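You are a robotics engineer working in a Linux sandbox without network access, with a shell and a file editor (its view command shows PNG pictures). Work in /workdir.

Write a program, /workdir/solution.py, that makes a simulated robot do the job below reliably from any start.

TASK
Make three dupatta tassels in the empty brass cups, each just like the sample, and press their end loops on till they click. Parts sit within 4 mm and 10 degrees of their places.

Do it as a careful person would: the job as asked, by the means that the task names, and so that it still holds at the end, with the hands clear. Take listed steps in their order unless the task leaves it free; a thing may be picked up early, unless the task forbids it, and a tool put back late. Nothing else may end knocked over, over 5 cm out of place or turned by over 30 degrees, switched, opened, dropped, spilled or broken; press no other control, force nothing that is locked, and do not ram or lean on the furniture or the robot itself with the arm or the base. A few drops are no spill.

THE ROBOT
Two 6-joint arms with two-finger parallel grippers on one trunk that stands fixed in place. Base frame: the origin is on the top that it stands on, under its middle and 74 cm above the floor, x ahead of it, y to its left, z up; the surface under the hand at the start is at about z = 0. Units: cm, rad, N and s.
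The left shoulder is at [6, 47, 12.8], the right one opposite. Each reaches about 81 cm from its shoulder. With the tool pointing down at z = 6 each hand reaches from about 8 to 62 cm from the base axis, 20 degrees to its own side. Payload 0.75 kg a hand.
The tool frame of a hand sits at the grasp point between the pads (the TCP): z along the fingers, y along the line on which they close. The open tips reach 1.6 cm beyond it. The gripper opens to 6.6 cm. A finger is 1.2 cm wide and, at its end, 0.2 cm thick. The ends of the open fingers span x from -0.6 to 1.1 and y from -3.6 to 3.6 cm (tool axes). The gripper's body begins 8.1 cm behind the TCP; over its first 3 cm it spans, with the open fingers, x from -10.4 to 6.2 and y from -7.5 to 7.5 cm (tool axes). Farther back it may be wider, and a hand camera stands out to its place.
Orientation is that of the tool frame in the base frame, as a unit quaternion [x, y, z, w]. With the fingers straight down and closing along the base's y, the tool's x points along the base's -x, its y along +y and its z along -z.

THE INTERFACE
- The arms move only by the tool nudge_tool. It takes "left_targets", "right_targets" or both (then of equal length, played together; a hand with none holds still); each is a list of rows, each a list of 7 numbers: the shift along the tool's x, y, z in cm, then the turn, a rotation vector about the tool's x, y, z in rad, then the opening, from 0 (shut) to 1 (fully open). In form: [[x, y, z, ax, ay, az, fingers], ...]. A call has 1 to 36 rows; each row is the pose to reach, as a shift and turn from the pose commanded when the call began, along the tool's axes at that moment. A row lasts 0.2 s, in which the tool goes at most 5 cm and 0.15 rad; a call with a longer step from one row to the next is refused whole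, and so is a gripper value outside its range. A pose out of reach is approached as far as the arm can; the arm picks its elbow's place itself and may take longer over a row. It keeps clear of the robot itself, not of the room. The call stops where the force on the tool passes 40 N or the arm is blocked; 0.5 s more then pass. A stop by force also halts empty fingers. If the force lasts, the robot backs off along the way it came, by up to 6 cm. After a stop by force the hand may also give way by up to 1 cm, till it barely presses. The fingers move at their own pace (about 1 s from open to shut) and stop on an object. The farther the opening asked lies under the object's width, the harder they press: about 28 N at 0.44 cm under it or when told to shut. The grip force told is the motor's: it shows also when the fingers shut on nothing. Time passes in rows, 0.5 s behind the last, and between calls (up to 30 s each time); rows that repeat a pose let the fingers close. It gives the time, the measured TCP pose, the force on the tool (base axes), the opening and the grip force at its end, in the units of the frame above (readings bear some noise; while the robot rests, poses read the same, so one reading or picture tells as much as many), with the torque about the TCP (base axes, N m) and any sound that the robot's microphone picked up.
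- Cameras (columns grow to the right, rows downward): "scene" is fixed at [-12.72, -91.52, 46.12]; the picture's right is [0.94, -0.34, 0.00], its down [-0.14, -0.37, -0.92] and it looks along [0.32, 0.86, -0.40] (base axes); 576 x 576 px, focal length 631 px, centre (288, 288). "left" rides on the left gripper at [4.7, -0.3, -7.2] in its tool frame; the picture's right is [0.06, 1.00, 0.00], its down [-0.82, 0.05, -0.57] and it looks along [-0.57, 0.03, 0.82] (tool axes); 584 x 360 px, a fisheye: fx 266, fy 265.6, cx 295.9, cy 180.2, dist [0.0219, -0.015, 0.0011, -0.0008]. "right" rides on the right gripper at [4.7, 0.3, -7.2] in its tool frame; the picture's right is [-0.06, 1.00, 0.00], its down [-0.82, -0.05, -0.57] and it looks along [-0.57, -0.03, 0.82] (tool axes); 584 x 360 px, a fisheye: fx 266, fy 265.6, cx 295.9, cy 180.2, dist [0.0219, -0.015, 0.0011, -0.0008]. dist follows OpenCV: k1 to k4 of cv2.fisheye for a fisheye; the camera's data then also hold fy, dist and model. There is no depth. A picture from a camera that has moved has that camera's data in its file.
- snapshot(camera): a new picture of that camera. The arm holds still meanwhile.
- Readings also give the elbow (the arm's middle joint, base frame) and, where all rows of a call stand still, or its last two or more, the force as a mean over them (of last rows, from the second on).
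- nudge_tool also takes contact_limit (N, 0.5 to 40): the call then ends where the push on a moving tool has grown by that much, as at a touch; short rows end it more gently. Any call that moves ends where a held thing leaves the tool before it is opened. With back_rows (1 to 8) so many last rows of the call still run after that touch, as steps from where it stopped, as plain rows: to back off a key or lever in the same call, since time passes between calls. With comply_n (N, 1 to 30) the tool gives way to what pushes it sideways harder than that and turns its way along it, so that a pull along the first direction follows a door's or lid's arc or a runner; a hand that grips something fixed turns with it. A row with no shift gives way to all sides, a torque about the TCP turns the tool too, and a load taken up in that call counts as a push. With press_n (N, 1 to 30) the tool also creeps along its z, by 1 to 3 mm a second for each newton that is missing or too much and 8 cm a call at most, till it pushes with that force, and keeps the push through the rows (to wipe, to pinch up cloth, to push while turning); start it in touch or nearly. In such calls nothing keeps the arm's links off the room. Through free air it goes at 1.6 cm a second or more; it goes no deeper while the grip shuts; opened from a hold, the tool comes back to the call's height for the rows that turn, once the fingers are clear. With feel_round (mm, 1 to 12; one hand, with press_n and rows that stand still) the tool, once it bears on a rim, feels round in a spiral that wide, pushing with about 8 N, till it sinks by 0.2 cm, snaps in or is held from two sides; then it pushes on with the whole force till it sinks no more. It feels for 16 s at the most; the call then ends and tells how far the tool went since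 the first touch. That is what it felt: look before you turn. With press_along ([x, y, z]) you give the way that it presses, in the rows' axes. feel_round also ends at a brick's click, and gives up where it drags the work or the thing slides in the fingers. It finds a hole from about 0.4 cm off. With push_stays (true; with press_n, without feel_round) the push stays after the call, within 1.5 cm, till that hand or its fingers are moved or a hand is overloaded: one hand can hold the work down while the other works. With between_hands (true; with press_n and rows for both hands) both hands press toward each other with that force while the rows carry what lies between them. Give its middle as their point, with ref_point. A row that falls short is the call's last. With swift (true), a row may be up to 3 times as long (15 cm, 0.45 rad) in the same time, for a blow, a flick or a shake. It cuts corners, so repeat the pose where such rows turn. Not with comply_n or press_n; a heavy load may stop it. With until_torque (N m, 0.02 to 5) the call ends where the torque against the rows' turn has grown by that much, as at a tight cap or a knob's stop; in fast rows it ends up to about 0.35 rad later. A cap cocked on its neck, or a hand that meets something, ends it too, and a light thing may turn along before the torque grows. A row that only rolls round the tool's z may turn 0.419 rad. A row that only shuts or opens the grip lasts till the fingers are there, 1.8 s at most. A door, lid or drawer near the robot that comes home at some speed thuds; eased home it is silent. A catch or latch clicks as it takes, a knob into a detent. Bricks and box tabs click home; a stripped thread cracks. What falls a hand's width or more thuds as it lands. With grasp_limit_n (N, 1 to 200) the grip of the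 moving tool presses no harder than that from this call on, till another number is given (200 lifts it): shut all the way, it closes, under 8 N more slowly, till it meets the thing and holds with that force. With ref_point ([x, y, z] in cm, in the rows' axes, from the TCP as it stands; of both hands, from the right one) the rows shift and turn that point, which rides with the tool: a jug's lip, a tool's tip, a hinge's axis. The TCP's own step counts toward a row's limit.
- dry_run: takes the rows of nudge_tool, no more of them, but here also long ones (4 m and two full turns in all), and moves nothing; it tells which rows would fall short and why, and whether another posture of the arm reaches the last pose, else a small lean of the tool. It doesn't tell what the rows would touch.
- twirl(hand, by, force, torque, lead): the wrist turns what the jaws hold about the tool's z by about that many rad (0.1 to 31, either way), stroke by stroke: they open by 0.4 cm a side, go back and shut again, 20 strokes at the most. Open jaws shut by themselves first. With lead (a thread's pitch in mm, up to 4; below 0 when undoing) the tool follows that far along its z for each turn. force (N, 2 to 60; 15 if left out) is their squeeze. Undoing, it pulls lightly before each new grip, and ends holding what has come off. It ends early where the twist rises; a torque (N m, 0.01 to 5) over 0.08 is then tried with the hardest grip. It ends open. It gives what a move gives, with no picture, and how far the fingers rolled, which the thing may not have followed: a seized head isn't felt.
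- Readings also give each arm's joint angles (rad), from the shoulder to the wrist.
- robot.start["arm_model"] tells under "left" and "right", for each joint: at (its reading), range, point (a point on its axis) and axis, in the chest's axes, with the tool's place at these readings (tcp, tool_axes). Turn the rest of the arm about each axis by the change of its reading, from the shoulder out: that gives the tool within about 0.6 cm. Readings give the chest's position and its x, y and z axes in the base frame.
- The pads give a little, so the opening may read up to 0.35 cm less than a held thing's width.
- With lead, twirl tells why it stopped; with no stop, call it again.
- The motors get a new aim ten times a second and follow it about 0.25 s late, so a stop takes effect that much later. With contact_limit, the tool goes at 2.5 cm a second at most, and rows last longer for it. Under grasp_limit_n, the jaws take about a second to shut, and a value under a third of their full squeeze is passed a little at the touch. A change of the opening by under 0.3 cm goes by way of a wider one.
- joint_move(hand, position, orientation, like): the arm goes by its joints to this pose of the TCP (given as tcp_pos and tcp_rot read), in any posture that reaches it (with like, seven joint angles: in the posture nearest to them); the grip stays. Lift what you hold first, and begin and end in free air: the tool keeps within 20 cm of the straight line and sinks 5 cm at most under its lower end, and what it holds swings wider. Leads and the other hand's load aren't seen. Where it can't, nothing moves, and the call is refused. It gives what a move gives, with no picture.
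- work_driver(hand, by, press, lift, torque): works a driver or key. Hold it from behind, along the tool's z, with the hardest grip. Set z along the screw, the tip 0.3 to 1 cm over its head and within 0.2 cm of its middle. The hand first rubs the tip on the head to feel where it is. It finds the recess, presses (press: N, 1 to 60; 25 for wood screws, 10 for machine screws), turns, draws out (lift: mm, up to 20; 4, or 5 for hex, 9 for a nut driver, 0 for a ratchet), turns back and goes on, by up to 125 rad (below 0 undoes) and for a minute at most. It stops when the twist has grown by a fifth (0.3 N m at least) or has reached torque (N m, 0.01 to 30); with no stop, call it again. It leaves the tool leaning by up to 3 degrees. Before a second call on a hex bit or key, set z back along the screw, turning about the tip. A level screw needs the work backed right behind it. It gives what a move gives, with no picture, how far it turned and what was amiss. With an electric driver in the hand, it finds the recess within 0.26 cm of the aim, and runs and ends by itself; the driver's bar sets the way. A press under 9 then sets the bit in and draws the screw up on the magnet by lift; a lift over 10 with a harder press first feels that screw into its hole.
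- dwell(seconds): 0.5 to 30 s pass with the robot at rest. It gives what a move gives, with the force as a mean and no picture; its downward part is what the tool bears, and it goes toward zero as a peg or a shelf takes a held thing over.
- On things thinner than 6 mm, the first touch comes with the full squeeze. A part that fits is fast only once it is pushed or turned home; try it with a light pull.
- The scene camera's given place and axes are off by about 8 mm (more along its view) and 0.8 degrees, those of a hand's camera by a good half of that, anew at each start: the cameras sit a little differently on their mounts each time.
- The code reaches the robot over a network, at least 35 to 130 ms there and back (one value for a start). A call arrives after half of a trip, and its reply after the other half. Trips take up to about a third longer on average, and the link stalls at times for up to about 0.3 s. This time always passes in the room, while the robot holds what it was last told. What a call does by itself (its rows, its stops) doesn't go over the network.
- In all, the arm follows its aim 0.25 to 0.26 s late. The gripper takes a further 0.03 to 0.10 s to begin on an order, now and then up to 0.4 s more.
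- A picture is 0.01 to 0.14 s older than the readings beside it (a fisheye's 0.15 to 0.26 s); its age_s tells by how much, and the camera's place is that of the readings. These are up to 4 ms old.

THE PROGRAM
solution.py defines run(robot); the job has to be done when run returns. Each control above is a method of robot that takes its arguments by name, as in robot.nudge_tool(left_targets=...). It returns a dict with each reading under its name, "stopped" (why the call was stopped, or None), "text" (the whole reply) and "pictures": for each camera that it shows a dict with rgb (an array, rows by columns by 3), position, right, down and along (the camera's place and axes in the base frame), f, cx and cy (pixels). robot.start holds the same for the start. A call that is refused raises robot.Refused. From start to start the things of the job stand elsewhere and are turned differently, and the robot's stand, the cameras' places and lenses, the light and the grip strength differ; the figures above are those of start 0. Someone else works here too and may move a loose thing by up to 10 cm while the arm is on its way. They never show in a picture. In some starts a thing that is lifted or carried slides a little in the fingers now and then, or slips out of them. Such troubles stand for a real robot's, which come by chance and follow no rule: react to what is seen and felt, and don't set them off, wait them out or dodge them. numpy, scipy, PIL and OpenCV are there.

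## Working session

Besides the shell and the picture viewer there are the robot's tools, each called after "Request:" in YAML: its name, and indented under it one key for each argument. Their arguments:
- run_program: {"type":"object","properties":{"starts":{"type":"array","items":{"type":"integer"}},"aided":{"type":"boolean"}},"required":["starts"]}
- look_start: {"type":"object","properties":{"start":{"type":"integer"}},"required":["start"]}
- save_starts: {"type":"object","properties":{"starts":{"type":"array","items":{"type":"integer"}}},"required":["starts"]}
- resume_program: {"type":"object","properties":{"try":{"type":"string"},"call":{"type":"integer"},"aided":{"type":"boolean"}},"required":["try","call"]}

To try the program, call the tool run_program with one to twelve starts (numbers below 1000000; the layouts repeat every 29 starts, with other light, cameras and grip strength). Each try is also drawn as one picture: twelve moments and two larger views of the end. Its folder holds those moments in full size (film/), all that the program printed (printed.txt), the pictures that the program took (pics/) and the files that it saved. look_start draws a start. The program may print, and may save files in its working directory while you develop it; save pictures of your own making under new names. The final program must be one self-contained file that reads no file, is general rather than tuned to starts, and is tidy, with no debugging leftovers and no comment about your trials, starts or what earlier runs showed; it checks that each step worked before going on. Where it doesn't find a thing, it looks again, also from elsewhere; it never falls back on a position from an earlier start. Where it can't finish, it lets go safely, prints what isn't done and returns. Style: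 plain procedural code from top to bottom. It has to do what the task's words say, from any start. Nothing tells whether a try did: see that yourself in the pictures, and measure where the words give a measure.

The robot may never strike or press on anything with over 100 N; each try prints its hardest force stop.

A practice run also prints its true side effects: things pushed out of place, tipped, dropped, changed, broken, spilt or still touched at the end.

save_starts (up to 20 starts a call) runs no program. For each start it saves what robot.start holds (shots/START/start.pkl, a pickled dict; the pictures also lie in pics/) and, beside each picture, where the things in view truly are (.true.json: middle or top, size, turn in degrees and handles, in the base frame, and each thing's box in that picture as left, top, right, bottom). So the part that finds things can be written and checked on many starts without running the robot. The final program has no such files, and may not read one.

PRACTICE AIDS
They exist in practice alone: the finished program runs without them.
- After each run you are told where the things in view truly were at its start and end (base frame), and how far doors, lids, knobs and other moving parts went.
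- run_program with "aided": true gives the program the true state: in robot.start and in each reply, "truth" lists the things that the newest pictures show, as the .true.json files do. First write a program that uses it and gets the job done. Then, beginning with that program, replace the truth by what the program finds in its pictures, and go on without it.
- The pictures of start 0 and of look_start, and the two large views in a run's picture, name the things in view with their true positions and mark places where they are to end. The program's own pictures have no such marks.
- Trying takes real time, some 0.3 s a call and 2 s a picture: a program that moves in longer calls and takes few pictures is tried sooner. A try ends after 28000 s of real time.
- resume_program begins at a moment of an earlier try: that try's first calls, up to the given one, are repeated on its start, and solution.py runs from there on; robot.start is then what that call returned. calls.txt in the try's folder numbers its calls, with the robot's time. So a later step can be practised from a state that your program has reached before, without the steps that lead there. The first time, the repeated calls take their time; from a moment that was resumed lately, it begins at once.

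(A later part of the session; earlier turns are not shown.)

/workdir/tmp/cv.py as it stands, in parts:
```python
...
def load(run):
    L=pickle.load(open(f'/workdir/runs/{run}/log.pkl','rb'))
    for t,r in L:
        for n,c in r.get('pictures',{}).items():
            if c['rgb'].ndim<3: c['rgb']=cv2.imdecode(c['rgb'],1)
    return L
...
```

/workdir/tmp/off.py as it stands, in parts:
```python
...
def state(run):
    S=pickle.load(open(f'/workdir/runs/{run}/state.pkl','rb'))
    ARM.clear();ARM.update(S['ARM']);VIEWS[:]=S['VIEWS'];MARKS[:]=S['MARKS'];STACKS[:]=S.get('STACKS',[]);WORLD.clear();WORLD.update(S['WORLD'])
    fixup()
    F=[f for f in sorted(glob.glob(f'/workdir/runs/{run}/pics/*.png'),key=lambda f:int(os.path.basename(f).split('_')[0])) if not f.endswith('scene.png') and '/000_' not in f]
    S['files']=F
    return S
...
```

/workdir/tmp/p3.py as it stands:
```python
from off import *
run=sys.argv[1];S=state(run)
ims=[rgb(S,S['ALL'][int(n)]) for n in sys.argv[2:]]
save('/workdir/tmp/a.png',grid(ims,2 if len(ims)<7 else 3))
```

View /workdir/runs/021_start27/film.png

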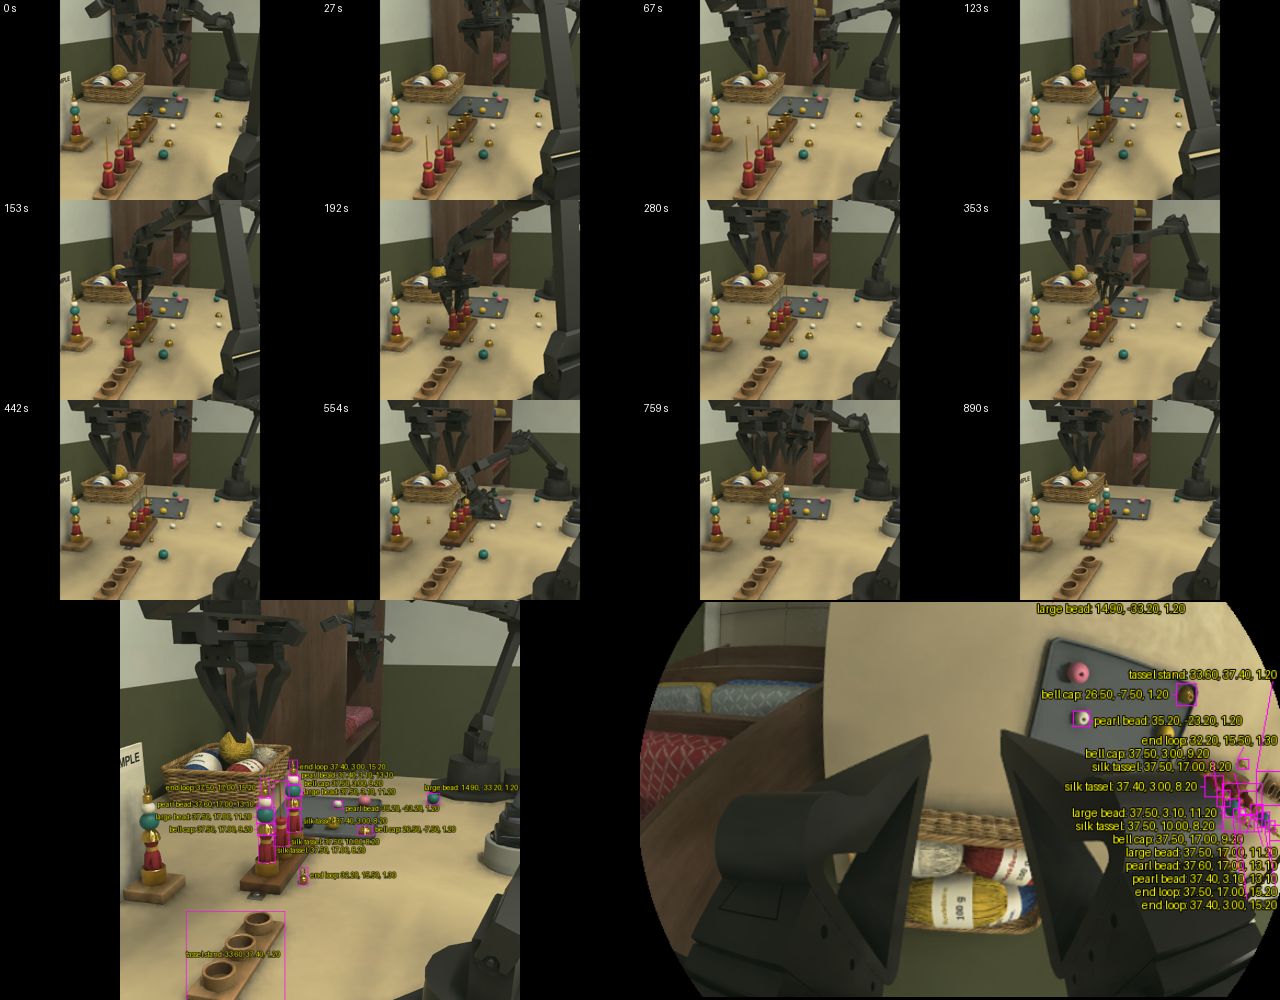

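```bash
cd /workdir/tmp; rm -f a.png; python3 p3.py 021_start27 69 70 71 74 82 95; python3 - <<'E'
import json,glob
f=glob.glob('/workdir/shots/27/pics/*scene*.true.json')[0]
for t in json.load(open(f)) if isinstance(json.load(open(f)),list) else json.load(open(f)).get('things',[]):
    print({k:v for k,v in t.items() if k!='box'})
E
```

```text
{'name': 'silk tassel', 'centre': [33.9, 43.2, 7.2], 'size': [2.5, 2.5, 12.9], 'yaw': -91.0, 'tilt': 0, 'foot_top_z': [0.8, 13.7]}
{'name': 'bell cap', 'centre': [13.2, -13.1, 0.8], 'size': [2.5, 2.5, 1.6], 'yaw': -170.0, 'tilt': 0, 'foot_top_z': [0.0, 1.6]}
{'name': 'large bead', 'centre': [35.0, -37.4, 1.2], 'size': [2.6, 2.7, 2.3], 'yaw': -5.0, 'tilt': 0, 'foot_top_z': [0.0, 2.3]}
{'name': 'pearl bead', 'centre': [36.6, -24.4, 1.2], 'size': [1.9, 2.0, 1.6], 'yaw': 11.0, 'tilt': 0, 'foot_top_z': [0.4, 2.0]}
{'name': 'silk tassel', 'centre': [33.7, 37.4, 7.2], 'size': [2.5, 2.5, 12.9], 'yaw': -91.0, 'tilt': 0, 'foot_top_z': [0.8, 13.7]}
{'name': 'bell cap', 'centre': [28.3, -8.5, 1.2], 'size': [2.5, 2.5, 1.6], 'yaw': -89.0, 'tilt': 0, 'foot_top_z': [0.4, 2.0]}
{'name': 'large bead', 'centre': [26.3, 24.9, 1.2], 'size': [2.6, 2.7, 2.3], 'yaw': 18.0, 'tilt': 0, 'foot_top_z': [0.0, 2.3]}
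{'name': 'pearl bead', 'centre': [28.1, 3.4, 0.8], 'size': [1.9, 2.0, 1.6], 'yaw': 122.0, 'tilt': 0, 'foot_top_z': [0.0, 1.6]}
{'name': 'silk tassel', 'centre': [33.6, 31.6, 7.2], 'size': [2.5, 2.5, 12.9], 'yaw': -91.0, 'tilt': 0, 'foot_top_z': [0.8, 13.7]}
{'name': 'bell cap', 'centre': [26.5, 16.5, 0.8], 'size': [2.5, 2.5, 1.6], 'yaw': -43.0, 'tilt': 0, 'foot_top_z': [0.0, 1.6]}
{'name': 'large bead', 'centre': [14.9, -33.2, 1.2], 'size': [2.6, 2.7, 2.3], 'yaw': -76.0, 'tilt': 0, 'foot_top_z': [0.0, 2.3]}
{'name': 'pearl bead', 'centre': [12.6, -1.7, 0.8], 'size': [1.9, 2.0, 1.6], 'yaw': 120.0, 'tilt': 0, 'foot_top_z': [0.0, 1.6]}
{'name': 'end loop', 'centre': [51.5, 4.4, 1.3], 'size': [1.4, 1.3, 2.6], 'yaw': -29.0, 'tilt': 0, 'foot_top_z': [0.0, 2.6]}
{'name': 'end loop', 'centre': [42.9, -20.0, 1.7], 'size': [1.4, 1.3, 2.6], 'yaw': 171.0, 'tilt': 0, 'foot_top_z': [0.4, 3.0]}
{'name': 'end loop', 'centre': [32.2, 15.5, 1.3], 'size': [1.4, 1.3, 2.6], 'yaw': -104.0, 'tilt': 0, 'foot_top_z': [0.0, 2.6]}
{'name': 'spare bead', 'centre': [34.9, -10.0, 1.6], 'size': [2.6, 2.7, 2.3], 'yaw': -87.0, 'tilt': 0, 'foot_top_z': [0.4, 2.7]}
```

View /workdir/tmp/a.png

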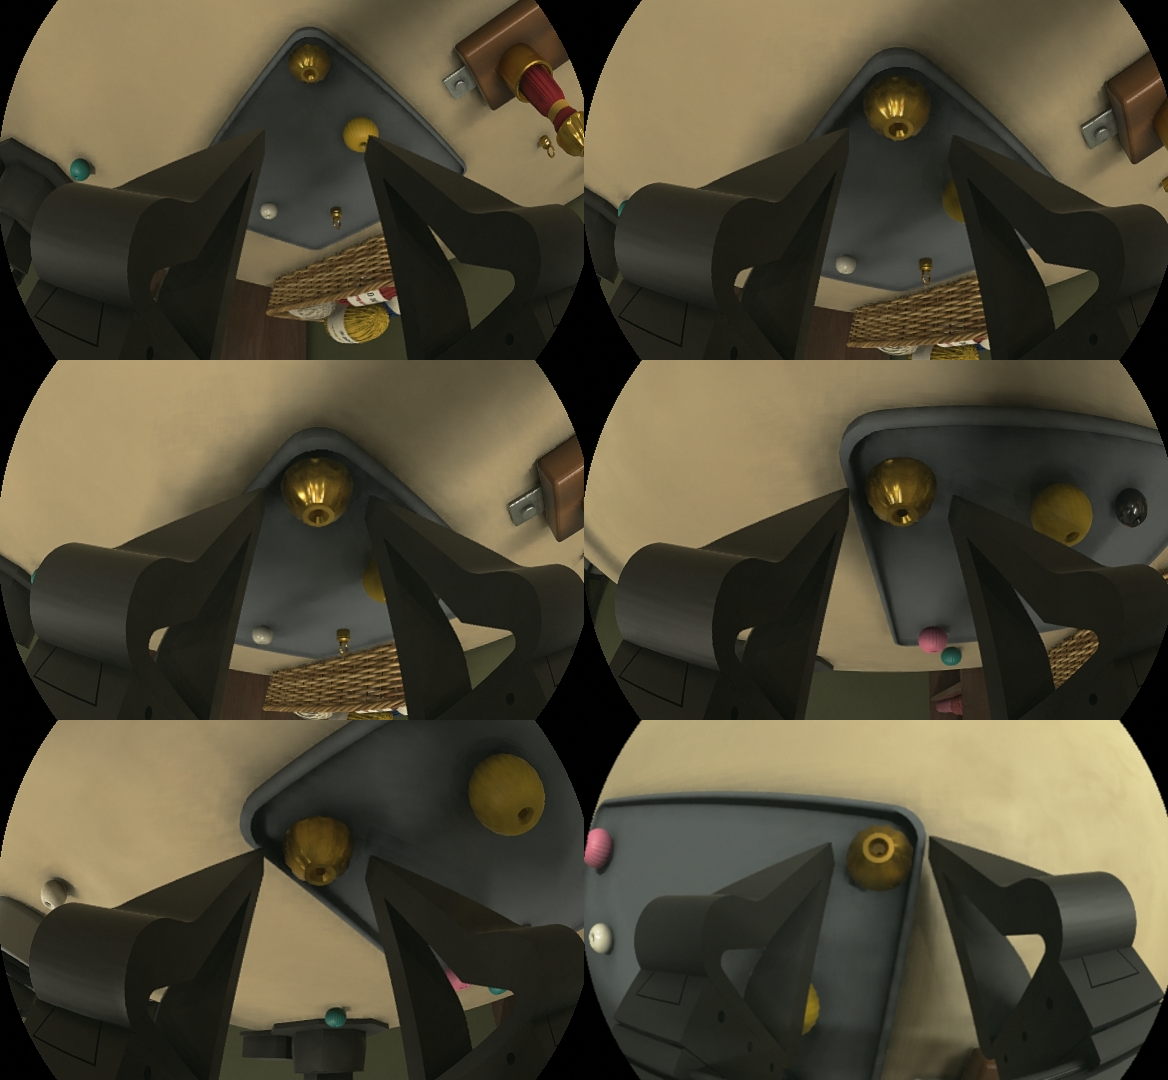

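```bash
cd /workdir; grep -E '^[A-Z]|^travel' runs/021_start28/out.txt | grep -v 'SOUND.*snap' | awk '/^travel/{if($3>60)print; next} {print}' | cut -c1-170; cd tmp; python3 - <<'E'
from off import *
S=state('021_start28')
last={}
for i,(n,k,r,A) in enumerate(S['CALLS']):
    for t in r.get('truth',[]):
        if 'yarn' in t['name'] or 'basket' in t['name'] or 'tray' in t['name']:
            key=(t['name'],tuple(t['centre']))
            if key not in last: last[key]=1;print(i+1,r.get('time_s'),t['name'],t['centre'],t['size'],t['yaw'])
E
```

```text
MOVE tassel [19.65 36.98  0.8 ] to [27.6   3.24  1.81] left 18 rooms 1.5 4.0 headings [-21.29 -63.73] 71.9 call 52 pic 23
MOVE tassel [23.36 41.47  0.8 ] to [27.57 10.22  1.8 ] left 18 rooms 1.8 3.9 headings [-17.66 -59.61] 136.3 call 83 pic 29
MOVE tassel [27.1  46.01  0.8 ] to [27.54 17.24  1.8 ] left 18 rooms 2.9 3.9 headings [ -2.7 -54.1] 172.5 call 112 pic 35
MOVE cap [  8.11 -13.13  -0.02] to [27.6   3.24  1.81] right 18 rooms 3.0 4.5 headings [86.43 66.74] 216.2 call 145 pic 41
MOVE cap [37.66  7.84 -0.01] to [27.54 17.24  1.8 ] left 18 rooms 2.2 4.4 headings [-51.04 -54.1 ] 258.2 call 176 pic 48
MOVE cap [39.43 -2.09 -0.02] to [27.57 10.22  1.8 ] left 18 rooms 3.7 1.9 headings [-55.75 -59.61] 292.3 call 206 pic 55
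MOVE bead [ 31.31 -22.57   0.4 ] to [27.6   3.24  1.81] right 18 rooms 3.1 4.6 headings [43.99 66.74] 337.7 call 241 pic 62
MOVE bead [11.96 -0.98  0.  ] to [27.54 17.24  1.8 ] left 18 rooms 2.3 4.2 headings [-127.92  -54.1 ] 378.6 call 271 pic 69
MOVE bead [ 38.34 -29.66  -0.01] to [27.57 10.22  1.8 ] right 26 rooms 0.3 1.7 headings [-1.8  69.35] 418.9 call 300 pic 76
MOVE pearl [14.8   9.59  0.  ] to [27.57 10.22  1.8 ] left 18 rooms 5.6 3.6 headings [-76.76 -59.61] 467.5 call 335 pic 83
MOVE pearl [ 34.43 -39.61   0.  ] to [27.6   3.24  1.81] right 18 rooms 4.1 4.7 headings [14.58 66.74] 512.2 call 370 pic 90
RELAY pearl [ 14.49 -36.22  -0.  ] to [42.  0.  0.] right -24 call 403 pic 97
TURNED pearl 27 | T-e [-0.25 -0.08  0.06] tilt 0 call 414 pic 101
TROUBLE the pearl has turned too far in the fingers 568.5 call 414 pic 101
Setback: the pearl has turned too far in the fingers
ASIDE pearl [18.   -3.    0.92] right up [ 0.12 -0.28  0.95] fingers [ 0.37 -0.41 -0.83] call 416 pic 101
RENEW right [ 0.    0.01 -0.03 -0.    0.02 -0.01] call 424 pic 102
EXAMINED pearl [18.  -3.   0.8] (array([18.13, -3.21,  0.8 ]), array([0., 0., 1.])) {'name': 'pearl bead', 'centre': [18.0, -3.3, 0.8], 'size': [1.9, 2.0, 1.6], 'yaw': -1
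MOVE pearl [18.13 -3.21  0.  ] to [27.54 17.24  1.8 ] left 18 rooms 2.3 4.4 headings [-76.42 -54.1 ] 597.8 call 428 pic 103
MOVE loop [ 4.15 -6.8   0.  ] to [27.57 10.22  1.8 ] right 42 rooms 0.9 3.1 headings [168.4   54.35] 648.8 call 461 pic 111
travel right 283
MOVE loop [ 46.1  -13.61   0.  ] to [27.54 17.24  1.8 ] left 42 rooms 1.2 5.2 headings [-65.81 -54.1 ] 701.6 call 491 pic 118
MISSED loop [-0.37  0.17 -1.17] | T-e [-0.37  0.29  0.07] tilt 34 call 518 pic 124
TURNED loop 28 | T-e [-0.29  0.09 -0.01] tilt 34 call 521 pic 125
TROUBLE the loop has turned too far in the fingers 739.7 call 521 pic 125
Setback: the loop has turned too far in the fingers
ASIDE loop [15.    9.    0.65] left up [-0. -0.  1.] fingers [ 0.05 -0.24 -0.97] call 523 pic 125
EXAMINED loop [15.    9.    0.65] (array([15.02,  9.25,  0.65]), array([0., 0., 1.])) {'name': 'end loop', 'centre': [14.9, 9.0, 1.3], 'size': [1.4, 1.3, 2.6], 'yaw': 59.
MOVE loop [14.99  9.22  0.  ] to [27.54 17.24  1.8 ] left 10 rooms 4.4 4.3 headings [-81.79 -54.1 ] 778.4 call 538 pic 130
RELAY loop [ 38.69 -24.02   0.  ] to [15.  9.  0.] right 18 call 569 pic 137
MOVE loop [14.97  8.89 -0.  ] to [27.6   3.24  1.81] right 18 rooms 3.9 5.1 headings [106.28  66.74] 864.4 call 590 pic 144
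DONE [5, 5, 5]
END t 899.6 calls 616 pics 150 cpu 154
7 11.2 ball of yarn [53.1, -34.5, 10.5] [15.5, 8.2, 7.8] -73.0
37 None bead tray [25.5, -20.0, 0.6] [25.0, 22.0, 1.1] -90.0
176 258.2 ball of yarn [48.6, -42.1, 5.3] [15.5, 8.2, 7.8] 106.0
301 422.1 ball of yarn [48.1, -26.9, 4.7] [15.5, 8.2, 7.8] -97.0
500 714.7 ball of yarn [58.7, -26.0, 5.5] [15.5, 8.2, 7.8] 95.0
572 840.2 ball of yarn [48.2, -26.9, 4.7] [15.5, 8.2, 7.8] -98.0
574 841.5 ball of yarn [48.3, -26.8, 4.7] [15.5, 8.2, 7.8] -98.0
```

View /workdir/runs/021_start28/film.png

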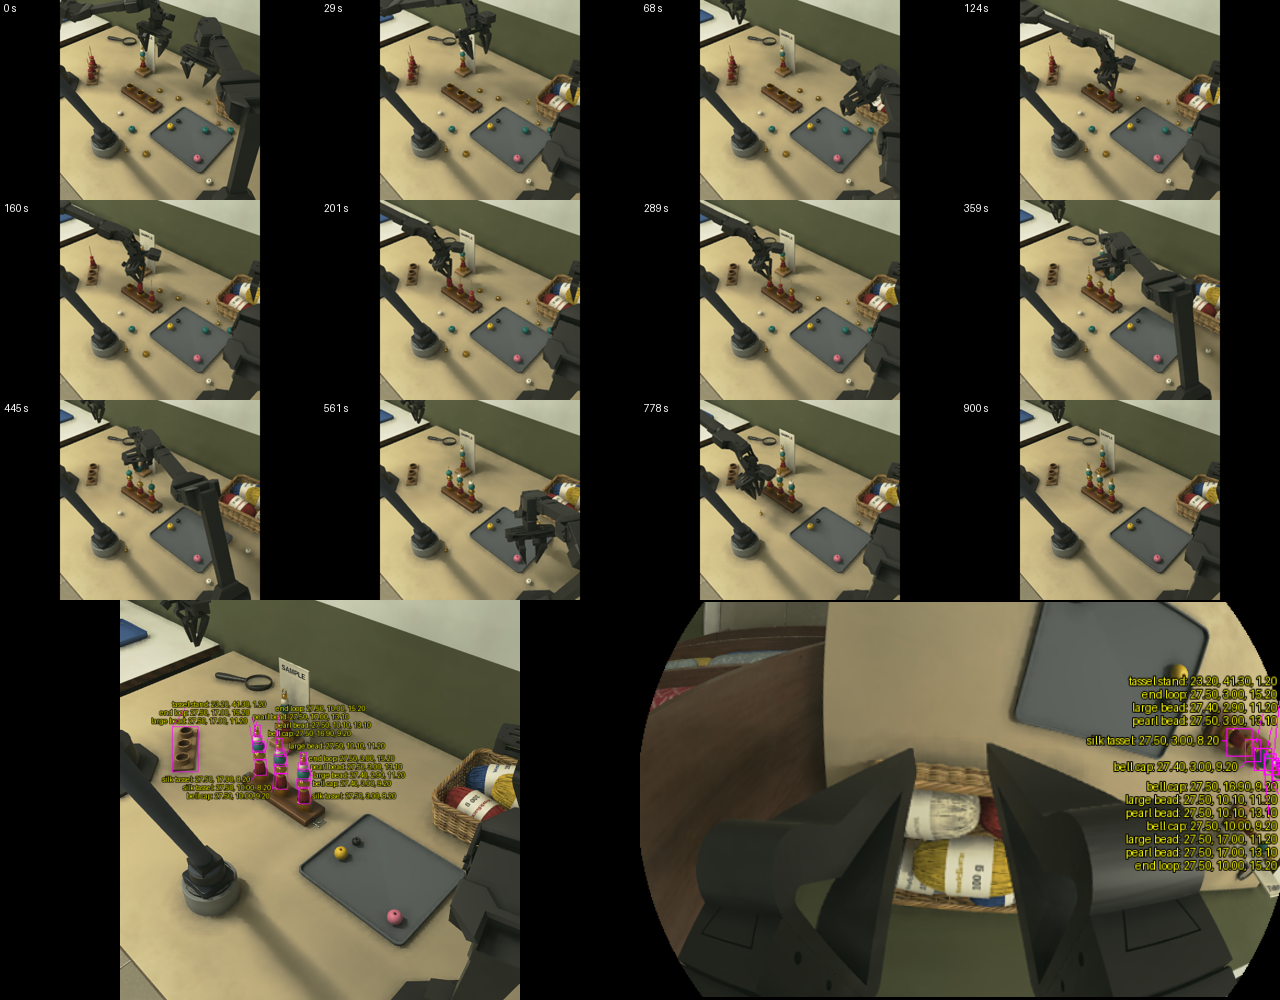

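```bash
cd /workdir; ls; wc -l src/*.py; cat build.sh; cat src/a_head.py
```

```text
build.sh
dev
pics
runs
shots
solution.py
src
start0
tmp
   176 src/a_head.py
   236 src/b_arm.py
   494 src/c_vision.py
   233 src/d_map.py
   209 src/e_plan.py
    72 src/f_survey.py
   338 src/g_hands.py
   122 src/h_job.py
   255 src/i_mend.py
    73 src/j_work.py
    15 src/z_run.py
  2223 total
#!/bin/bash
# build.sh [dev main]: with a dev main the program logs; without it is the final file
cd /workdir
if [ -z "$1" ]; then python3 dev/strip.py; else cat src/[a-y]_*.py dev/wrap.py $1 > solution.py; fi
python3 -c "import ast;ast.parse(open('solution.py').read())" && wc -l solution.py
"""Make three tassels like the sample: tassel, bell cap, large bead, pearl bead, end loop.

The hand cameras first survey the table. The same pictures calibrate both arms, so that all later
poses are true ones and not merely what the motors read. Every part is then picked, carried and
set on under the eye of the cameras. Lengths are in cm, angles in rad.
"""
import cv2
import numpy as np
from scipy import ndimage, sparse
from scipy.optimize import linear_sum_assignment
from scipy.sparse.linalg import splu
from scipy.spatial.transform import Rotation

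HANDS = ("left", "right")
INWARD = {"left": -1, "right": 1}
JOINTS = [0, 1, 3, 4, 5, 6]
UP = np.array([0.0, 0.0, 1.0])
FULL_OPENING = 6.6
TRAY_FLOOR = 0.4
TABLE = np.array([[-8, -60], [66, 56]])
CELLS = 4
BLOCK_TOP, CUP_FLOOR, CUP_RIM, CUP_SPACING = 1.6, 1.8, 4.0, 7.0
RACK_FLOOR, RACK_SPACING = 0.8, 5.8
PIN_TIP = 12.9
LAYERS = ("tassel", "cap", "bead", "pearl", "loop")
SEAT = {"tassel": CUP_FLOOR, "cap": 8.4, "bead": 10.0, "pearl": 12.3, "loop": 14.05}
TALL = {"tassel": PIN_TIP, "cap": 1.6, "bead": 2.3, "spare": 2.3, "pearl": 1.6, "loop": 2.6, "cup": 2.2}

# Where a part is held and where the fingertips end, both above its foot, and its width there.
HOLD = {"tassel": (5.9, 4.9, 1.95), "cap": (0.4, 0.13, 2.5), "bead": (1.15, 0.3, 2.6), "pearl": (0.8, 0.2, 1.9),
        "loop": (0.65, 0.18, 1.25)}

# Spread of an arm's errors: base shift and lean, joint zeros, shift and turn of the hand.
ERROR_SPREAD = np.r_[0.8, 0.3, 0.3, np.radians([0.3, 0.3, 1.0, 0.5, 0.5, 2.7, 2.2, 2.7]),
                     0.1, 0.1, 0.1, np.radians([0.35, 0.35, 0.35])]
JOINT_NOISE = np.array([0.7, 0.7, 0.7, 1.0, 1.0, 1.2]) * 1e-3
STIFFNESS = np.array([43, 265, 227, 10, 37, 10]) * 100.0

# A joint trails its aim by its sag and its friction. Both grow with the lever of the weight that it
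# carries, which is shared out among elbow, wrist and tool.
CARRIED = np.array([[0, 0, 0], [0.3, 0.35, 0.35], [0, 0.35, 0.35], [0, 0, 0.35], [0, 0, 0.35], [0, 0, 0]])
SAG = np.array([0, 0.58, 0.29, 1.2, 0.65, 0]) * 1e-3
STICK = np.array([2.3, 8, 3, 2, 3.5, 2.5]) * 1e-3
DRAG = np.array([0, 0.28, 0.19, 0, 0, 0]) * 1e-3

# Outline of a fingertip in the tool frame; y counts outward from the finger's pad.
FINGERTIP = np.array([[1.244, 1.107, -0.4], [0.924, 0.007, 1.61], [-0.103, -0.007, 1.56], [-1.007, 0.246, -0.9]])

# Balls (x, y, z, radius) that cover a finger, and the rest of the hand with its cameras.
FINGER_BALLS = np.array([[0.6, 0.0, 1.35, 0.3], [0.1, 0.0, 1.3, 0.3], [0.3, 0.15, 0.5, 0.7], [0.2, 0.5, -0.7, 1.1],
                         [0.1, 1.1, -2.4, 1.5], [0.1, 2.0, -5.2, 2.1]])
HAND_BALLS = np.array([[0, y, -9.0, 2.2] for y in (-5, -2.5, 0, 2.5, 5)]
                      + [[4.7, 0, -7.4, 1.5], [-8.2, 0, -10.8, 2.7], [-4.5, 0, -11.8, 2.4]]
                      + [[0, 0, z, 3.5] for z in (-13, -17, -20)])
FOREARM_RADIUS = 3.2

# Upright cylinders (x, y, radius, top): the robot's trunk and bases; the sample with its stand and card.
TRUNK = [[0, 0, 5.8, 12], [-3, 0, 4.5, 60], [6, 47, 12.3, 8.8], [6, -47, 12.3, 8.8]]
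SAMPLE = [[0.5, 0, 2.0, 17], [0, 0, 4.3, 1.7], [3.8, -2.8, 1.8, 23], [3.8, 0, 1.8, 23], [3.8, 2.8, 1.8, 23]]

# Poses about an arm's base: azimuth, radius, height, swivel, tilt.
HOME = (15, 26, 28, 0, 0)
LOOKOUTS = {
    "right": [(12, 21, 24, 0, -30), (-8, 23, 25, 0, -20), (5, 36, 27, 0, -10), (30, 46, 27, 0, 0), (35, 34, 27, 0, -10),
              (45, 21, 24, 0, -28), (88, 22, 25, 0, -25), (70, 38, 27, 0, -10), (58, 46, 27, 0, 0),
              (60, 50, 26, -35, 25), (50, 44, 22, 35, 25), (45, 30, 18, -35, 20), (45, 30, 18, 35, 20)],
    "left": [HOME, (30, 40, 28, 0, -10), (25, 23, 28, 0, -20), (55, 22, 28, 0, -28), (88, 22, 28, 0, -25),
             (70, 36, 28, 0, -10), (55, 45, 28, 0, 0), (65, 52, 26, -35, 25), (62, 52, 26, 35, 25),
             (62, 54, 22, 0, 25)],
}

# How far the fingers lean from straight down, away from the arm's base, and how far the hand turns from pointing so.
TILTS, BEST_TILT = np.radians([2, 10, 18, 26, 34, 42]), 0.3
TABLE_TILTS = np.r_[TILTS, np.radians([-12, -24])]
STEEP_TILTS = np.radians([-40, -28, -15, 0, 15, 30, 43, 54])
SWIVELS = np.radians([0, 15, -15, 30, -30, 45, -45, 60, -60, 75, -75, 90, -90, 110, -110])


def ball(radius, height):
    """Profile of a bead with flat ends, as (radius, height) pairs."""
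    angle = np.linspace(-1, 1, 13) * np.arcsin(height / 2 / radius)
    return np.c_[radius * np.cos(angle), height / 2 + radius * np.sin(angle)]


# Profiles of the things, all of which are round about an upright axis.
SHAPE = {
    "bead": ball(1.315, 2.3),
    "spare": ball(1.315, 2.3),
    "pearl": ball(0.96, 1.6),
    "cap": np.array([[1.31, 0], [1.28, 0.3], [1.19, 0.6], [1.05, 0.9], [0.85, 1.2], [0.69, 1.42], [0.52, 1.6]]),
    "loop": np.array([[0.62, 0], [0.62, 1.0], [0.42, 1.3]]),
    "cup": np.array([[1.72, 0], [1.72, 2.2]]),
    "tassel": np.array([[1.25, 0], [1.26, 2.0], [1.16, 3.5], [1.0, 5.9], [0.9, 6.25], [0.62, 6.5]]),
}

# Heights at which the true outline is not that of the profile: the loop's ring, the tassel's neck.
UNSEEN = {"loop": (1.0, 99), "tassel": (4.0, 5.7)}
RING_HEIGHT, RING_RADIUS = 1.85, 0.6

# Weights on red, green and blue, each relative to the table's, that make a thing stand out.
GOLD = (0.0, 1.0, -1.0)
TINT = {"bead": (-1.0, 1.0, 0.0), "cap": GOLD, "loop": GOLD, "spare": GOLD, "tassel": (1.0, -1.0, 0.0)}

# Besides upright, the leans in degrees at which a part can come to rest. Beads rest any way round.
RESTS = {"tassel": (94,), "cap": (126, 180), "loop": (90, 104)}

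# The least turn of a part in the fingers that the camera shows for certain, and the most that the hand makes up for.
SURE_TURN = {"tassel": 0.035, "cap": 0.22, "bead": 0.1, "pearl": 0.14, "loop": 0.3}
MOST_TURN = 0.45

# With the elbow straighter than this the arm strays from its path, unless the elbow moves slowly.
STRETCHED = 0.65

# How long to go on: the setbacks with one kind of part, and the steps in all.
MOST_SETBACKS, MOST_STEPS = 8, 100

ARM = {}
VIEWS = []
MARKS = []
STACKS = []
SHUNNED = []
WORLD = {}


class Trouble(Exception):
    """A step did not work."""


# ---------------------------------------------------------------- geometry

def unit(v):
    return v / np.linalg.norm(v, axis=-1, keepdims=True)


def length(v):
    return np.linalg.norm(v, axis=-1)


def turn(vector):
    return cv2.Rodrigues(np.asarray(vector, float))[0]


def turn_of(matrix):
    return Rotation.from_matrix(matrix).as_rotvec()


def swing(a, b, most=np.pi):
    """The least turn that brings one direction onto another, or as near as `most` allows."""
    normal = np.cross(a, b) + [1e-9, 0, 0]
    return turn(unit(normal) * min(np.arctan2(length(normal), a @ b), most))


def directions(middle, spread, step):
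    """Directions all over a cone, about `step` apart."""
    drop = np.arange(0, 1 - np.cos(spread) + 1e-9, step ** 2 / 2 / np.pi)
    radius, angle = np.sqrt(drop * (2 - drop)), 2.39996 * np.arange(len(drop))
    return np.c_[radius * np.cos(angle), radius * np.sin(angle), 1 - drop] @ swing(UP, middle).T


def axes_of(*columns):
    return Rotation.from_matrix(np.array(columns, float).T).as_matrix()


def wrap(angle):
    return (angle + np.pi) % (2 * np.pi) - np.pi


def level(heading):
    return np.array([np.cos(heading), np.sin(heading), 0.0])


def attitude(heading, tilt):
    """Tool axes with the fingers leaning from straight down toward the heading."""
    return turn(UP * heading) @ turn([0, np.pi - tilt, 0])
```

```bash
cd /workdir; cat src/g_hands.py
```

```text
# ---------------------------------------------------------------- handling

def sight_of(view, mark):
    """Sight of a part near its mark, or None."""
    kind = mark["kind"]
    sight = fit_outline(view, kind, foot_of(mark), mark["axis"], reach=14, hidden=2.2 if kind == "tassel" else -1)
    note("   sight", kind, sight and (round(sight["match"], 2), round(sight["shown"], 2), round(size_error(view, sight, mark["floor"]), 3), sight["tints"]))
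    plain = sight and sight["match"] > 0.53 and sight["shown"] > 0.35 * (kind == "pearl") and true_colour(sight)
    return sight if plain and abs(size_error(view, sight, mark["floor"])) < 0.08 else None


def true_colour(sight):
    red, blue, _ = sight["tints"]
    gold = blue < -0.15 and red < 0.45
    return {"tassel": red > 0.4, "bead": red < -0.3, "pearl": blue > -0.08 and abs(red) < 0.25}.get(sight["kind"], gold)


def locate(view, mark, within=np.inf):
    """Find a part near its mark and move the mark there. Gives the sight, or None."""
    sight = sight_of(view, mark)
    foot = sight and ground_at(view, sight, mark["floor"])
    if not sight or length((foot - mark["foot"])[:2]) > within:
        return None
    note("  located", foot - mark["foot"], truth_miss(mark["kind"], foot))
    mark["foot"] = foot
    return sight


def inspect(hand, mark):
    """Make sure that a part still is at its mark."""
    view = snap(hand)
    sight = locate(view, mark)
    if not sight:
        mark["there"], WORLD["lost at"] = False, mark["foot"]
        raise Trouble(f"a {mark['kind']} is not where it was")
    return view, sight


def load_foot(hand):
    return tool_point(hand, ARM[hand]["load"]["foot"])


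def check_load(hand, view):
    """Measure how the load sits in the fingers now. Gives the angle by which it has surely turned."""
    load, (eye, mount) = ARM[hand]["load"], ARM[hand]["mount"]
    kind, lift = load["kind"], middle_of(load["kind"])
    if ARM[hand]["width"] < 0.5:
        raise Trouble(f"the {kind} has slipped out of the fingers")
    sight = fit_pose(view, kind, view["tcp"] + view["tool"] @ load["foot"], view["tool"] @ load["axis"])
    if not sight or sight["match"] < 0.45:
        note("LOAD NOT SEEN", sight and sight["match"], truth_load(hand))
        return 0.0
    ray, axis = mount @ unit(sight["middle"]), mount @ sight["axis"]
    turned = length(axis - load["axis"])
    if turned > SURE_TURN[kind]:
        load["foot"], load["axis"] = load["foot"] + HOLD[kind][0] * (load["axis"] - axis), axis
    middle = load["foot"] + lift * load["axis"]
    new = eye + ray * length(middle - eye)
    leeway = 1.0 if kind == "tassel" else 1.5 * max(length(new - middle) - 0.06, 0)
    new += ray * np.clip(length(sight["middle"]) * load["scale"] - length(middle - eye), -leeway, leeway)
    load["foot"] = new - lift * load["axis"]
    note("  load", new - middle, "turned", round(np.degrees(turned)), "match", round(sight["match"], 2), "width", ARM[hand]["width"], truth_load(hand))
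    if turned > max(SURE_TURN[kind], 0.1): note("TURNED", kind, round(np.degrees(turned)), truth_load(hand))
    return turned if turned > SURE_TURN[kind] else 0.0


def approach(hand, mark, load, heading):
    """Bring the open hand to where its camera shows a part from near by."""
    axes = attitude(heading, load["tilt"])
    ARM[hand]["grip"] = opening(mark["kind"]) / FULL_OPENING
    travel(hand, *stand_off(foot_of(mark) - axes @ load["foot"], axes))
    view, sight = inspect(hand, mark)
    if mark["kind"] == "loop" and "ring" not in mark:
        mark["ring"] = find_ring(view, sight)[0]


def pick(hand, mark, load, heading):
    """Take a part so that it sits in the fingers as `load` tells, and lift it."""
    arm, kind, axes = ARM[hand], mark["kind"], attitude(heading, load["tilt"])
    approach(hand, mark, load, heading)
    slide(hand, foot_of(mark) - axes @ load["foot"] + min(TALL[kind], 2.3) * UP, axes, pace=2.0)
    view, sight = inspect(hand, mark)
    if kind == "loop" and mark["axis"][2] == 1:
        planned, mark["ring"] = mark["ring"], find_ring(view, sight)[0]
        note("  ring", np.degrees([planned, mark["ring"]]), truth_near(kind, mark["foot"]))
        if abs(np.sin(mark["ring"] - planned)) > 0.3:
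            raise Trouble("a loop's ring stands otherwise than it seemed")
    slide(hand, foot_of(mark) - axes @ load["foot"] + 0.5 * UP, axes, settle=1)
    sink(hand, load["foot"], foot_of(mark), axes, within=0.1)
    centre(hand, load["foot"], foot_of(mark), axes, within=0.15)
    if length(tool_point(hand, load["foot"]) - foot_of(mark)) > 0.5:
        raise Trouble(f"the fingers do not get down round the {kind}")
    load["scale"], view = np.exp(size_error(view, sight, mark["floor"])), snap(hand)
    sight = locate(view, mark, within=0.18)
    if sight:
        load["scale"] = np.exp(size_error(view, sight, mark["floor"]))
    grip(hand, 0)
    position, axes = pose(hand)
    note("  gripped", arm["width"], "off", axes.T @ (foot_of(mark) - position) - load["foot"], "moved", position - view["tcp"])
    if abs(arm["width"] - HOLD[kind][2]) > 0.4:
        grip(hand, opening(kind))
        raise Trouble(f"the fingers did not close on the {kind}")
    load["foot"], load["axis"] = view["tool"].T @ (foot_of(mark) - view["tcp"]), axes.T @ mark["axis"]
    load["foot"][1] = -HOLD[kind][0] * load["axis"][1]
    load["ring"] = mark.get("ring", 0) - heading
    arm["load"], mark["there"], WORLD["taken"] = load, False, mark
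    truth_grasp(hand)
    slide(hand, position + 3.5 * UP, axes, pace=1.5)
    check_load(hand, snap(hand))


def heading_for(hand, foot, rise, heading):
    """The heading to set the load on with: the planned one, unless the load has turned too far for that."""
    load, things = ARM[hand]["load"], nearby(foot)
    turned = length(load["axis"] - held(load["kind"], load["tilt"])["axis"])
    if turned < 0.1:
        return heading
    options = filter(None, (stance(hand, load, foot, rise, things, heading + swivel) for swivel in SWIVELS[:9]))
    _, room, best = max(options, key=lambda option: option[0] - 0.5 * abs(option[2] - heading), default=(-9, -9, 0))
    note("  refit", round(room, 1), np.degrees(best - heading))
    if room < -0.3 or turned > MOST_TURN:
        raise Trouble(f"the {load['kind']} has turned too far in the fingers")
    return best


def carry(hand, foot, rise, heading):
    """Carry the load till it hangs upright above a place. Gives its heading and a picture from there."""
    for _ in range(3):
        heading = heading_for(hand, foot, rise, heading)
        travel(hand, *carrying(ARM[hand]["load"], foot + rise * UP, heading))
        view = snap(hand)
        if check_load(hand, view) < 0.1:
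            break
    return heading, view


def release(hand):
    """Open the fingers and draw back."""
    arm = ARM[hand]
    grip(hand, opening(arm["load"]["kind"]))
    arm["load"] = None
    slide(hand, *stand_off(*pose(hand)), pace=2.0)


def bring(hand, foot, heading, pace=1.2):
    """Move the upright load in a straight line till its foot is at a place."""
    slide(hand, *carrying(ARM[hand]["load"], foot, heading), pace=pace)


def lower(hand, foot, heading, step=0.3, within=0.08):
    """Lower the upright load to a place by feel. Gives False if something holds it up."""
    load = ARM[hand]["load"]
    return sink(hand, load["foot"], foot, carrying(load, foot, heading)[1], step, within)


def hover(hand, foot, heading):
    """Bring the load from above to exactly a place."""
    load = ARM[hand]["load"]
    bring(hand, foot + 0.7 * UP, heading)
    lower(hand, foot, heading, within=0.15)
    centre(hand, load["foot"], foot, carrying(load, foot, heading)[1])
    note("  hover", load_foot(hand) - foot, truth_load(hand))


def ease_in(hand, foot, heading):
    """Lower the load into a hollow. Where it catches on the edge, try a little to each side."""
    shifts = [0 * UP] + [0.2 * level(heading + k * np.pi / 2) for k in (2, 0, 1, 3)]
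    return any(lower(hand, foot + shift, heading) for shift in shifts)


def put_down(hand, foot, heading):
    """Stand the load on the table. Gives its new mark."""
    kind = ARM[hand]["load"]["kind"]
    heading, _ = carry(hand, foot, 3.5, heading)
    bring(hand, foot + 0.6 * UP, heading)
    lower(hand, foot, heading)
    release(hand)
    mark = new_mark(kind, foot, foot[2])
    inspect(hand, mark)
    return mark


def nudges(heading):
    """Changes of aim for one attempt after another. A camera judges least well along its view."""
    return [a * level(heading) + b * level(heading + np.pi / 2)
            for a, b in ((0, 0), (0, 0), (-0.2, 0), (0.2, 0), (-0.4, 0), (0.4, 0), (0, 0.2), (0, -0.2))]


def seat_tassel(hand, stack, heading):
    """Stand the held tassel in a cup."""
    foot, rim = stack["cup"]["foot"], (CUP_RIM - CUP_FLOOR) * UP
    for nudge in nudges(heading)[:6]:
        heading, view = carry(hand, foot, rise_over("tassel"), heading)
        sight = fit_rim(view, foot)
        note("  rim", sight and (ground_at(view, sight, CUP_FLOOR) - foot, sight["match"]))
        aim = (ground_at(view, sight, CUP_FLOOR) if sight else foot) + nudge
        hover(hand, aim + rim + 0.3 * UP, heading)
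        if ease_in(hand, aim + rim - 0.8 * UP, heading):
            bring(hand, aim + 0.5 * UP, heading, pace=0.6)
            if not lower(hand, aim, heading) and load_foot(hand)[2] > CUP_FLOOR + 0.4:
                lower(hand, aim, heading)
            note("  seated", load_foot(hand) - aim, truth_load(hand))
            if load_foot(hand)[2] < CUP_FLOOR + 0.9:
                break
        note("  MISSED", load_foot(hand) - aim, truth_load(hand))
        bring(hand, foot + rise_over("tassel") * UP, heading)
    else:
        raise Trouble("the tassel does not go into its cup")
    release(hand)
    mark = new_mark("tassel", foot, CUP_FLOOR)
    inspect(hand, mark)
    stack["parts"].append(mark)


def place_on_pin(view, mark, rise=0.0):
    """Where a part on a pin is, which may have swayed, if it stands so far above its mark; or None."""
    for shift in [0 * UP] + [0.6 * level(k * np.pi / 3) for k in range(6)]:
        moved = {**mark, "foot": mark["foot"] + shift + rise * UP, "floor": mark["floor"] + rise}
        if locate(view, moved):
            return moved["foot"]
    return None


def bare_tip(view, stack, bare_from):
    """Where the tip of a stack's pin shows, or None."""
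    upright = stack["cup"]["foot"] + PIN_TIP * UP
    tip = find_tip(view, upright, bare_from)
    return tip if tip is not None and length(tip - upright) < 0.9 else None


def sight_pin(view, stack):
    """Where a stack's tip is, by the median of cup, tip and its top large part; and that part's mark, if it shows."""
    cup, part = stack["cup"]["foot"], stack["parts"][:3][-1]
    tip, place = bare_tip(view, stack, SEAT[LAYERS[len(stack["parts"])]]), place_on_pin(view, part)
    note("  tip", tip if tip is None else tip - cup, "guess", place if place is None else place - cup, 1.0, truth_tip(stack, cup if tip is None else tip))
    if tip is None:
        WORLD["doubted"] = stack
        raise Trouble("the pin of a tassel is not to be seen")
    if place is None:
        return np.r_[(tip + cup)[:2] / 2, tip[2]], None
    return np.r_[np.median([cup, tip, place], 0)[:2], tip[2]], {**part, "foot": place}


def pushed_aside(view, part):
    """Whether the pin has given way since a part on it was sighted."""
    place = place_on_pin(view, part)
    share = (part["floor"] + 1.2 * middle_of(part["kind"]) - CUP_FLOOR) / PIN_TIP
    note("  pin moved", place if place is None else (place - part["foot"]) / share)
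    return place is None or length(place - part["foot"]) > 0.6 * share


def came_along(view, part, rise):
    """Whether a part on the pin has risen by about that much: then, taken for halfway up, it seems farther off."""
    place = place_on_pin(view, part, rise / 2)
    return place is not None and (place - part["foot"])[:2] @ (part["foot"] - view["eye"])[:2] > 0


def press(hand, foot, heading):
    """Push the held loop home, harder and harder, till it clicks or slips off. Gives True at the click."""
    arm = ARM[hand]
    goal = solve(hand, *carrying(arm["load"], foot, heading), arm["q"])
    if goal is None:
        raise Trouble(f"the {hand} hand cannot reach far enough to press")
    _, _, axes, points = chain(hand, goal)
    torque = np.cross(axes, foot - points) @ -UP
    way = np.where(abs(torque) > 1, np.sign(torque), arm["way"])
    for force in (0, 3, 6, 9, 12, 15):
        send(hand, [goal + lag(hand, goal, way) + force * torque / STIFFNESS] * 2)
        miss = load_foot(hand) - foot
        note("  press", force, miss, arm["width"], arm["heard"], truth_load(hand))
        if "snap" in arm["heard"] or length(miss[:2]) > 0.45 or miss[2] < -0.45:
            break
    send(hand, [arm["q"] + lag(hand, goal, 0 * way)] * 2)
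    arm["wander"] = np.zeros(6)
    return "snap" in arm["heard"]


def enter(hand, tip, part, heading):
    """Lower the load over the tip of the pin. Gives True if it has gone on, and a loop if it has clicked."""
    arm = ARM[hand]
    arm["heard"], loop = "", arm["load"]["kind"] == "loop"
    hover(hand, tip + 0.45 * UP, heading)
    lower(hand, tip - (0.45 if loop else 1.0) * UP, heading, step=0.25, within=0.15)
    if loop and "snap" in arm["heard"]:
        return True
    view = snap(hand)
    note("  entered", load_foot(hand) - tip, truth_load(hand))
    deep = load_foot(hand)[2] < tip[2] - (0.27 if loop else 0.55)
    if not deep or check_load(hand, view) > 0.25 or (part and pushed_aside(view, part)):
        return False
    return not loop or press(hand, np.r_[tip[:2], SEAT["loop"]], heading)


def draw_off(hand, tip, part):
    """Lift the load off the pin. If the tassel comes along, the pin is in its hole: put both back and give False."""
    position, axes = pose(hand)
    rise = np.clip(tip[2] - load_foot(hand)[2], 0.9, 1.3)
    slide(hand, position + rise * UP, axes, pace=0.5)
    if part and came_along(snap(hand), part, rise):
        note("CAME ALONG", truth_load(hand))
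        slide(hand, position, axes, pace=0.5)
        return False
    slide(hand, pose(hand)[0] + (tip[2] + 2.3 - load_foot(hand)[2]) * UP, axes)
    return True


def thread(hand, stack, heading):
    """Set the held part on a tassel's pin."""
    arm = ARM[hand]
    kind = arm["load"]["kind"]
    seat = seat_of(stack, kind)
    for nudge in nudges(heading):
        heading, view = carry(hand, seat + level(heading), rise_over(kind), heading)
        (tip, part), upright = sight_pin(view, stack), dict(arm["load"])
        if enter(hand, tip + nudge, part, heading):
            break
        note("MISSED", kind, load_foot(hand) - tip, truth_load(hand))
        if not draw_off(hand, tip, part):
            arm["load"] = upright
            break
        check_load(hand, snap(hand))
    else:
        raise Trouble(f"the {kind} does not go onto the pin")
    if kind != "loop":
        bring(hand, seat + 0.5 * UP, heading, pace=0.8)
        lower(hand, seat + 0.05 * UP, heading, within=0.15)
        note("  seated", load_foot(hand) - seat, truth_load(hand))
    elif "snap" not in arm["heard"]:
        press(hand, seat, heading)
    release(hand)
    mark = new_mark(kind, seat, seat[2])
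    if kind == "loop": note("  ring", np.degrees(WORLD["row"]), truth_near(kind, seat))
    if "snap" not in arm["heard"] if kind == "loop" else place_on_pin(snap(hand), mark) is None:
        mark["there"], WORLD["lost at"], WORLD["doubted"] = False, seat, stack
        raise Trouble(f"the {kind} does not sit on its pin")
    stack["parts"].append(mark)
```

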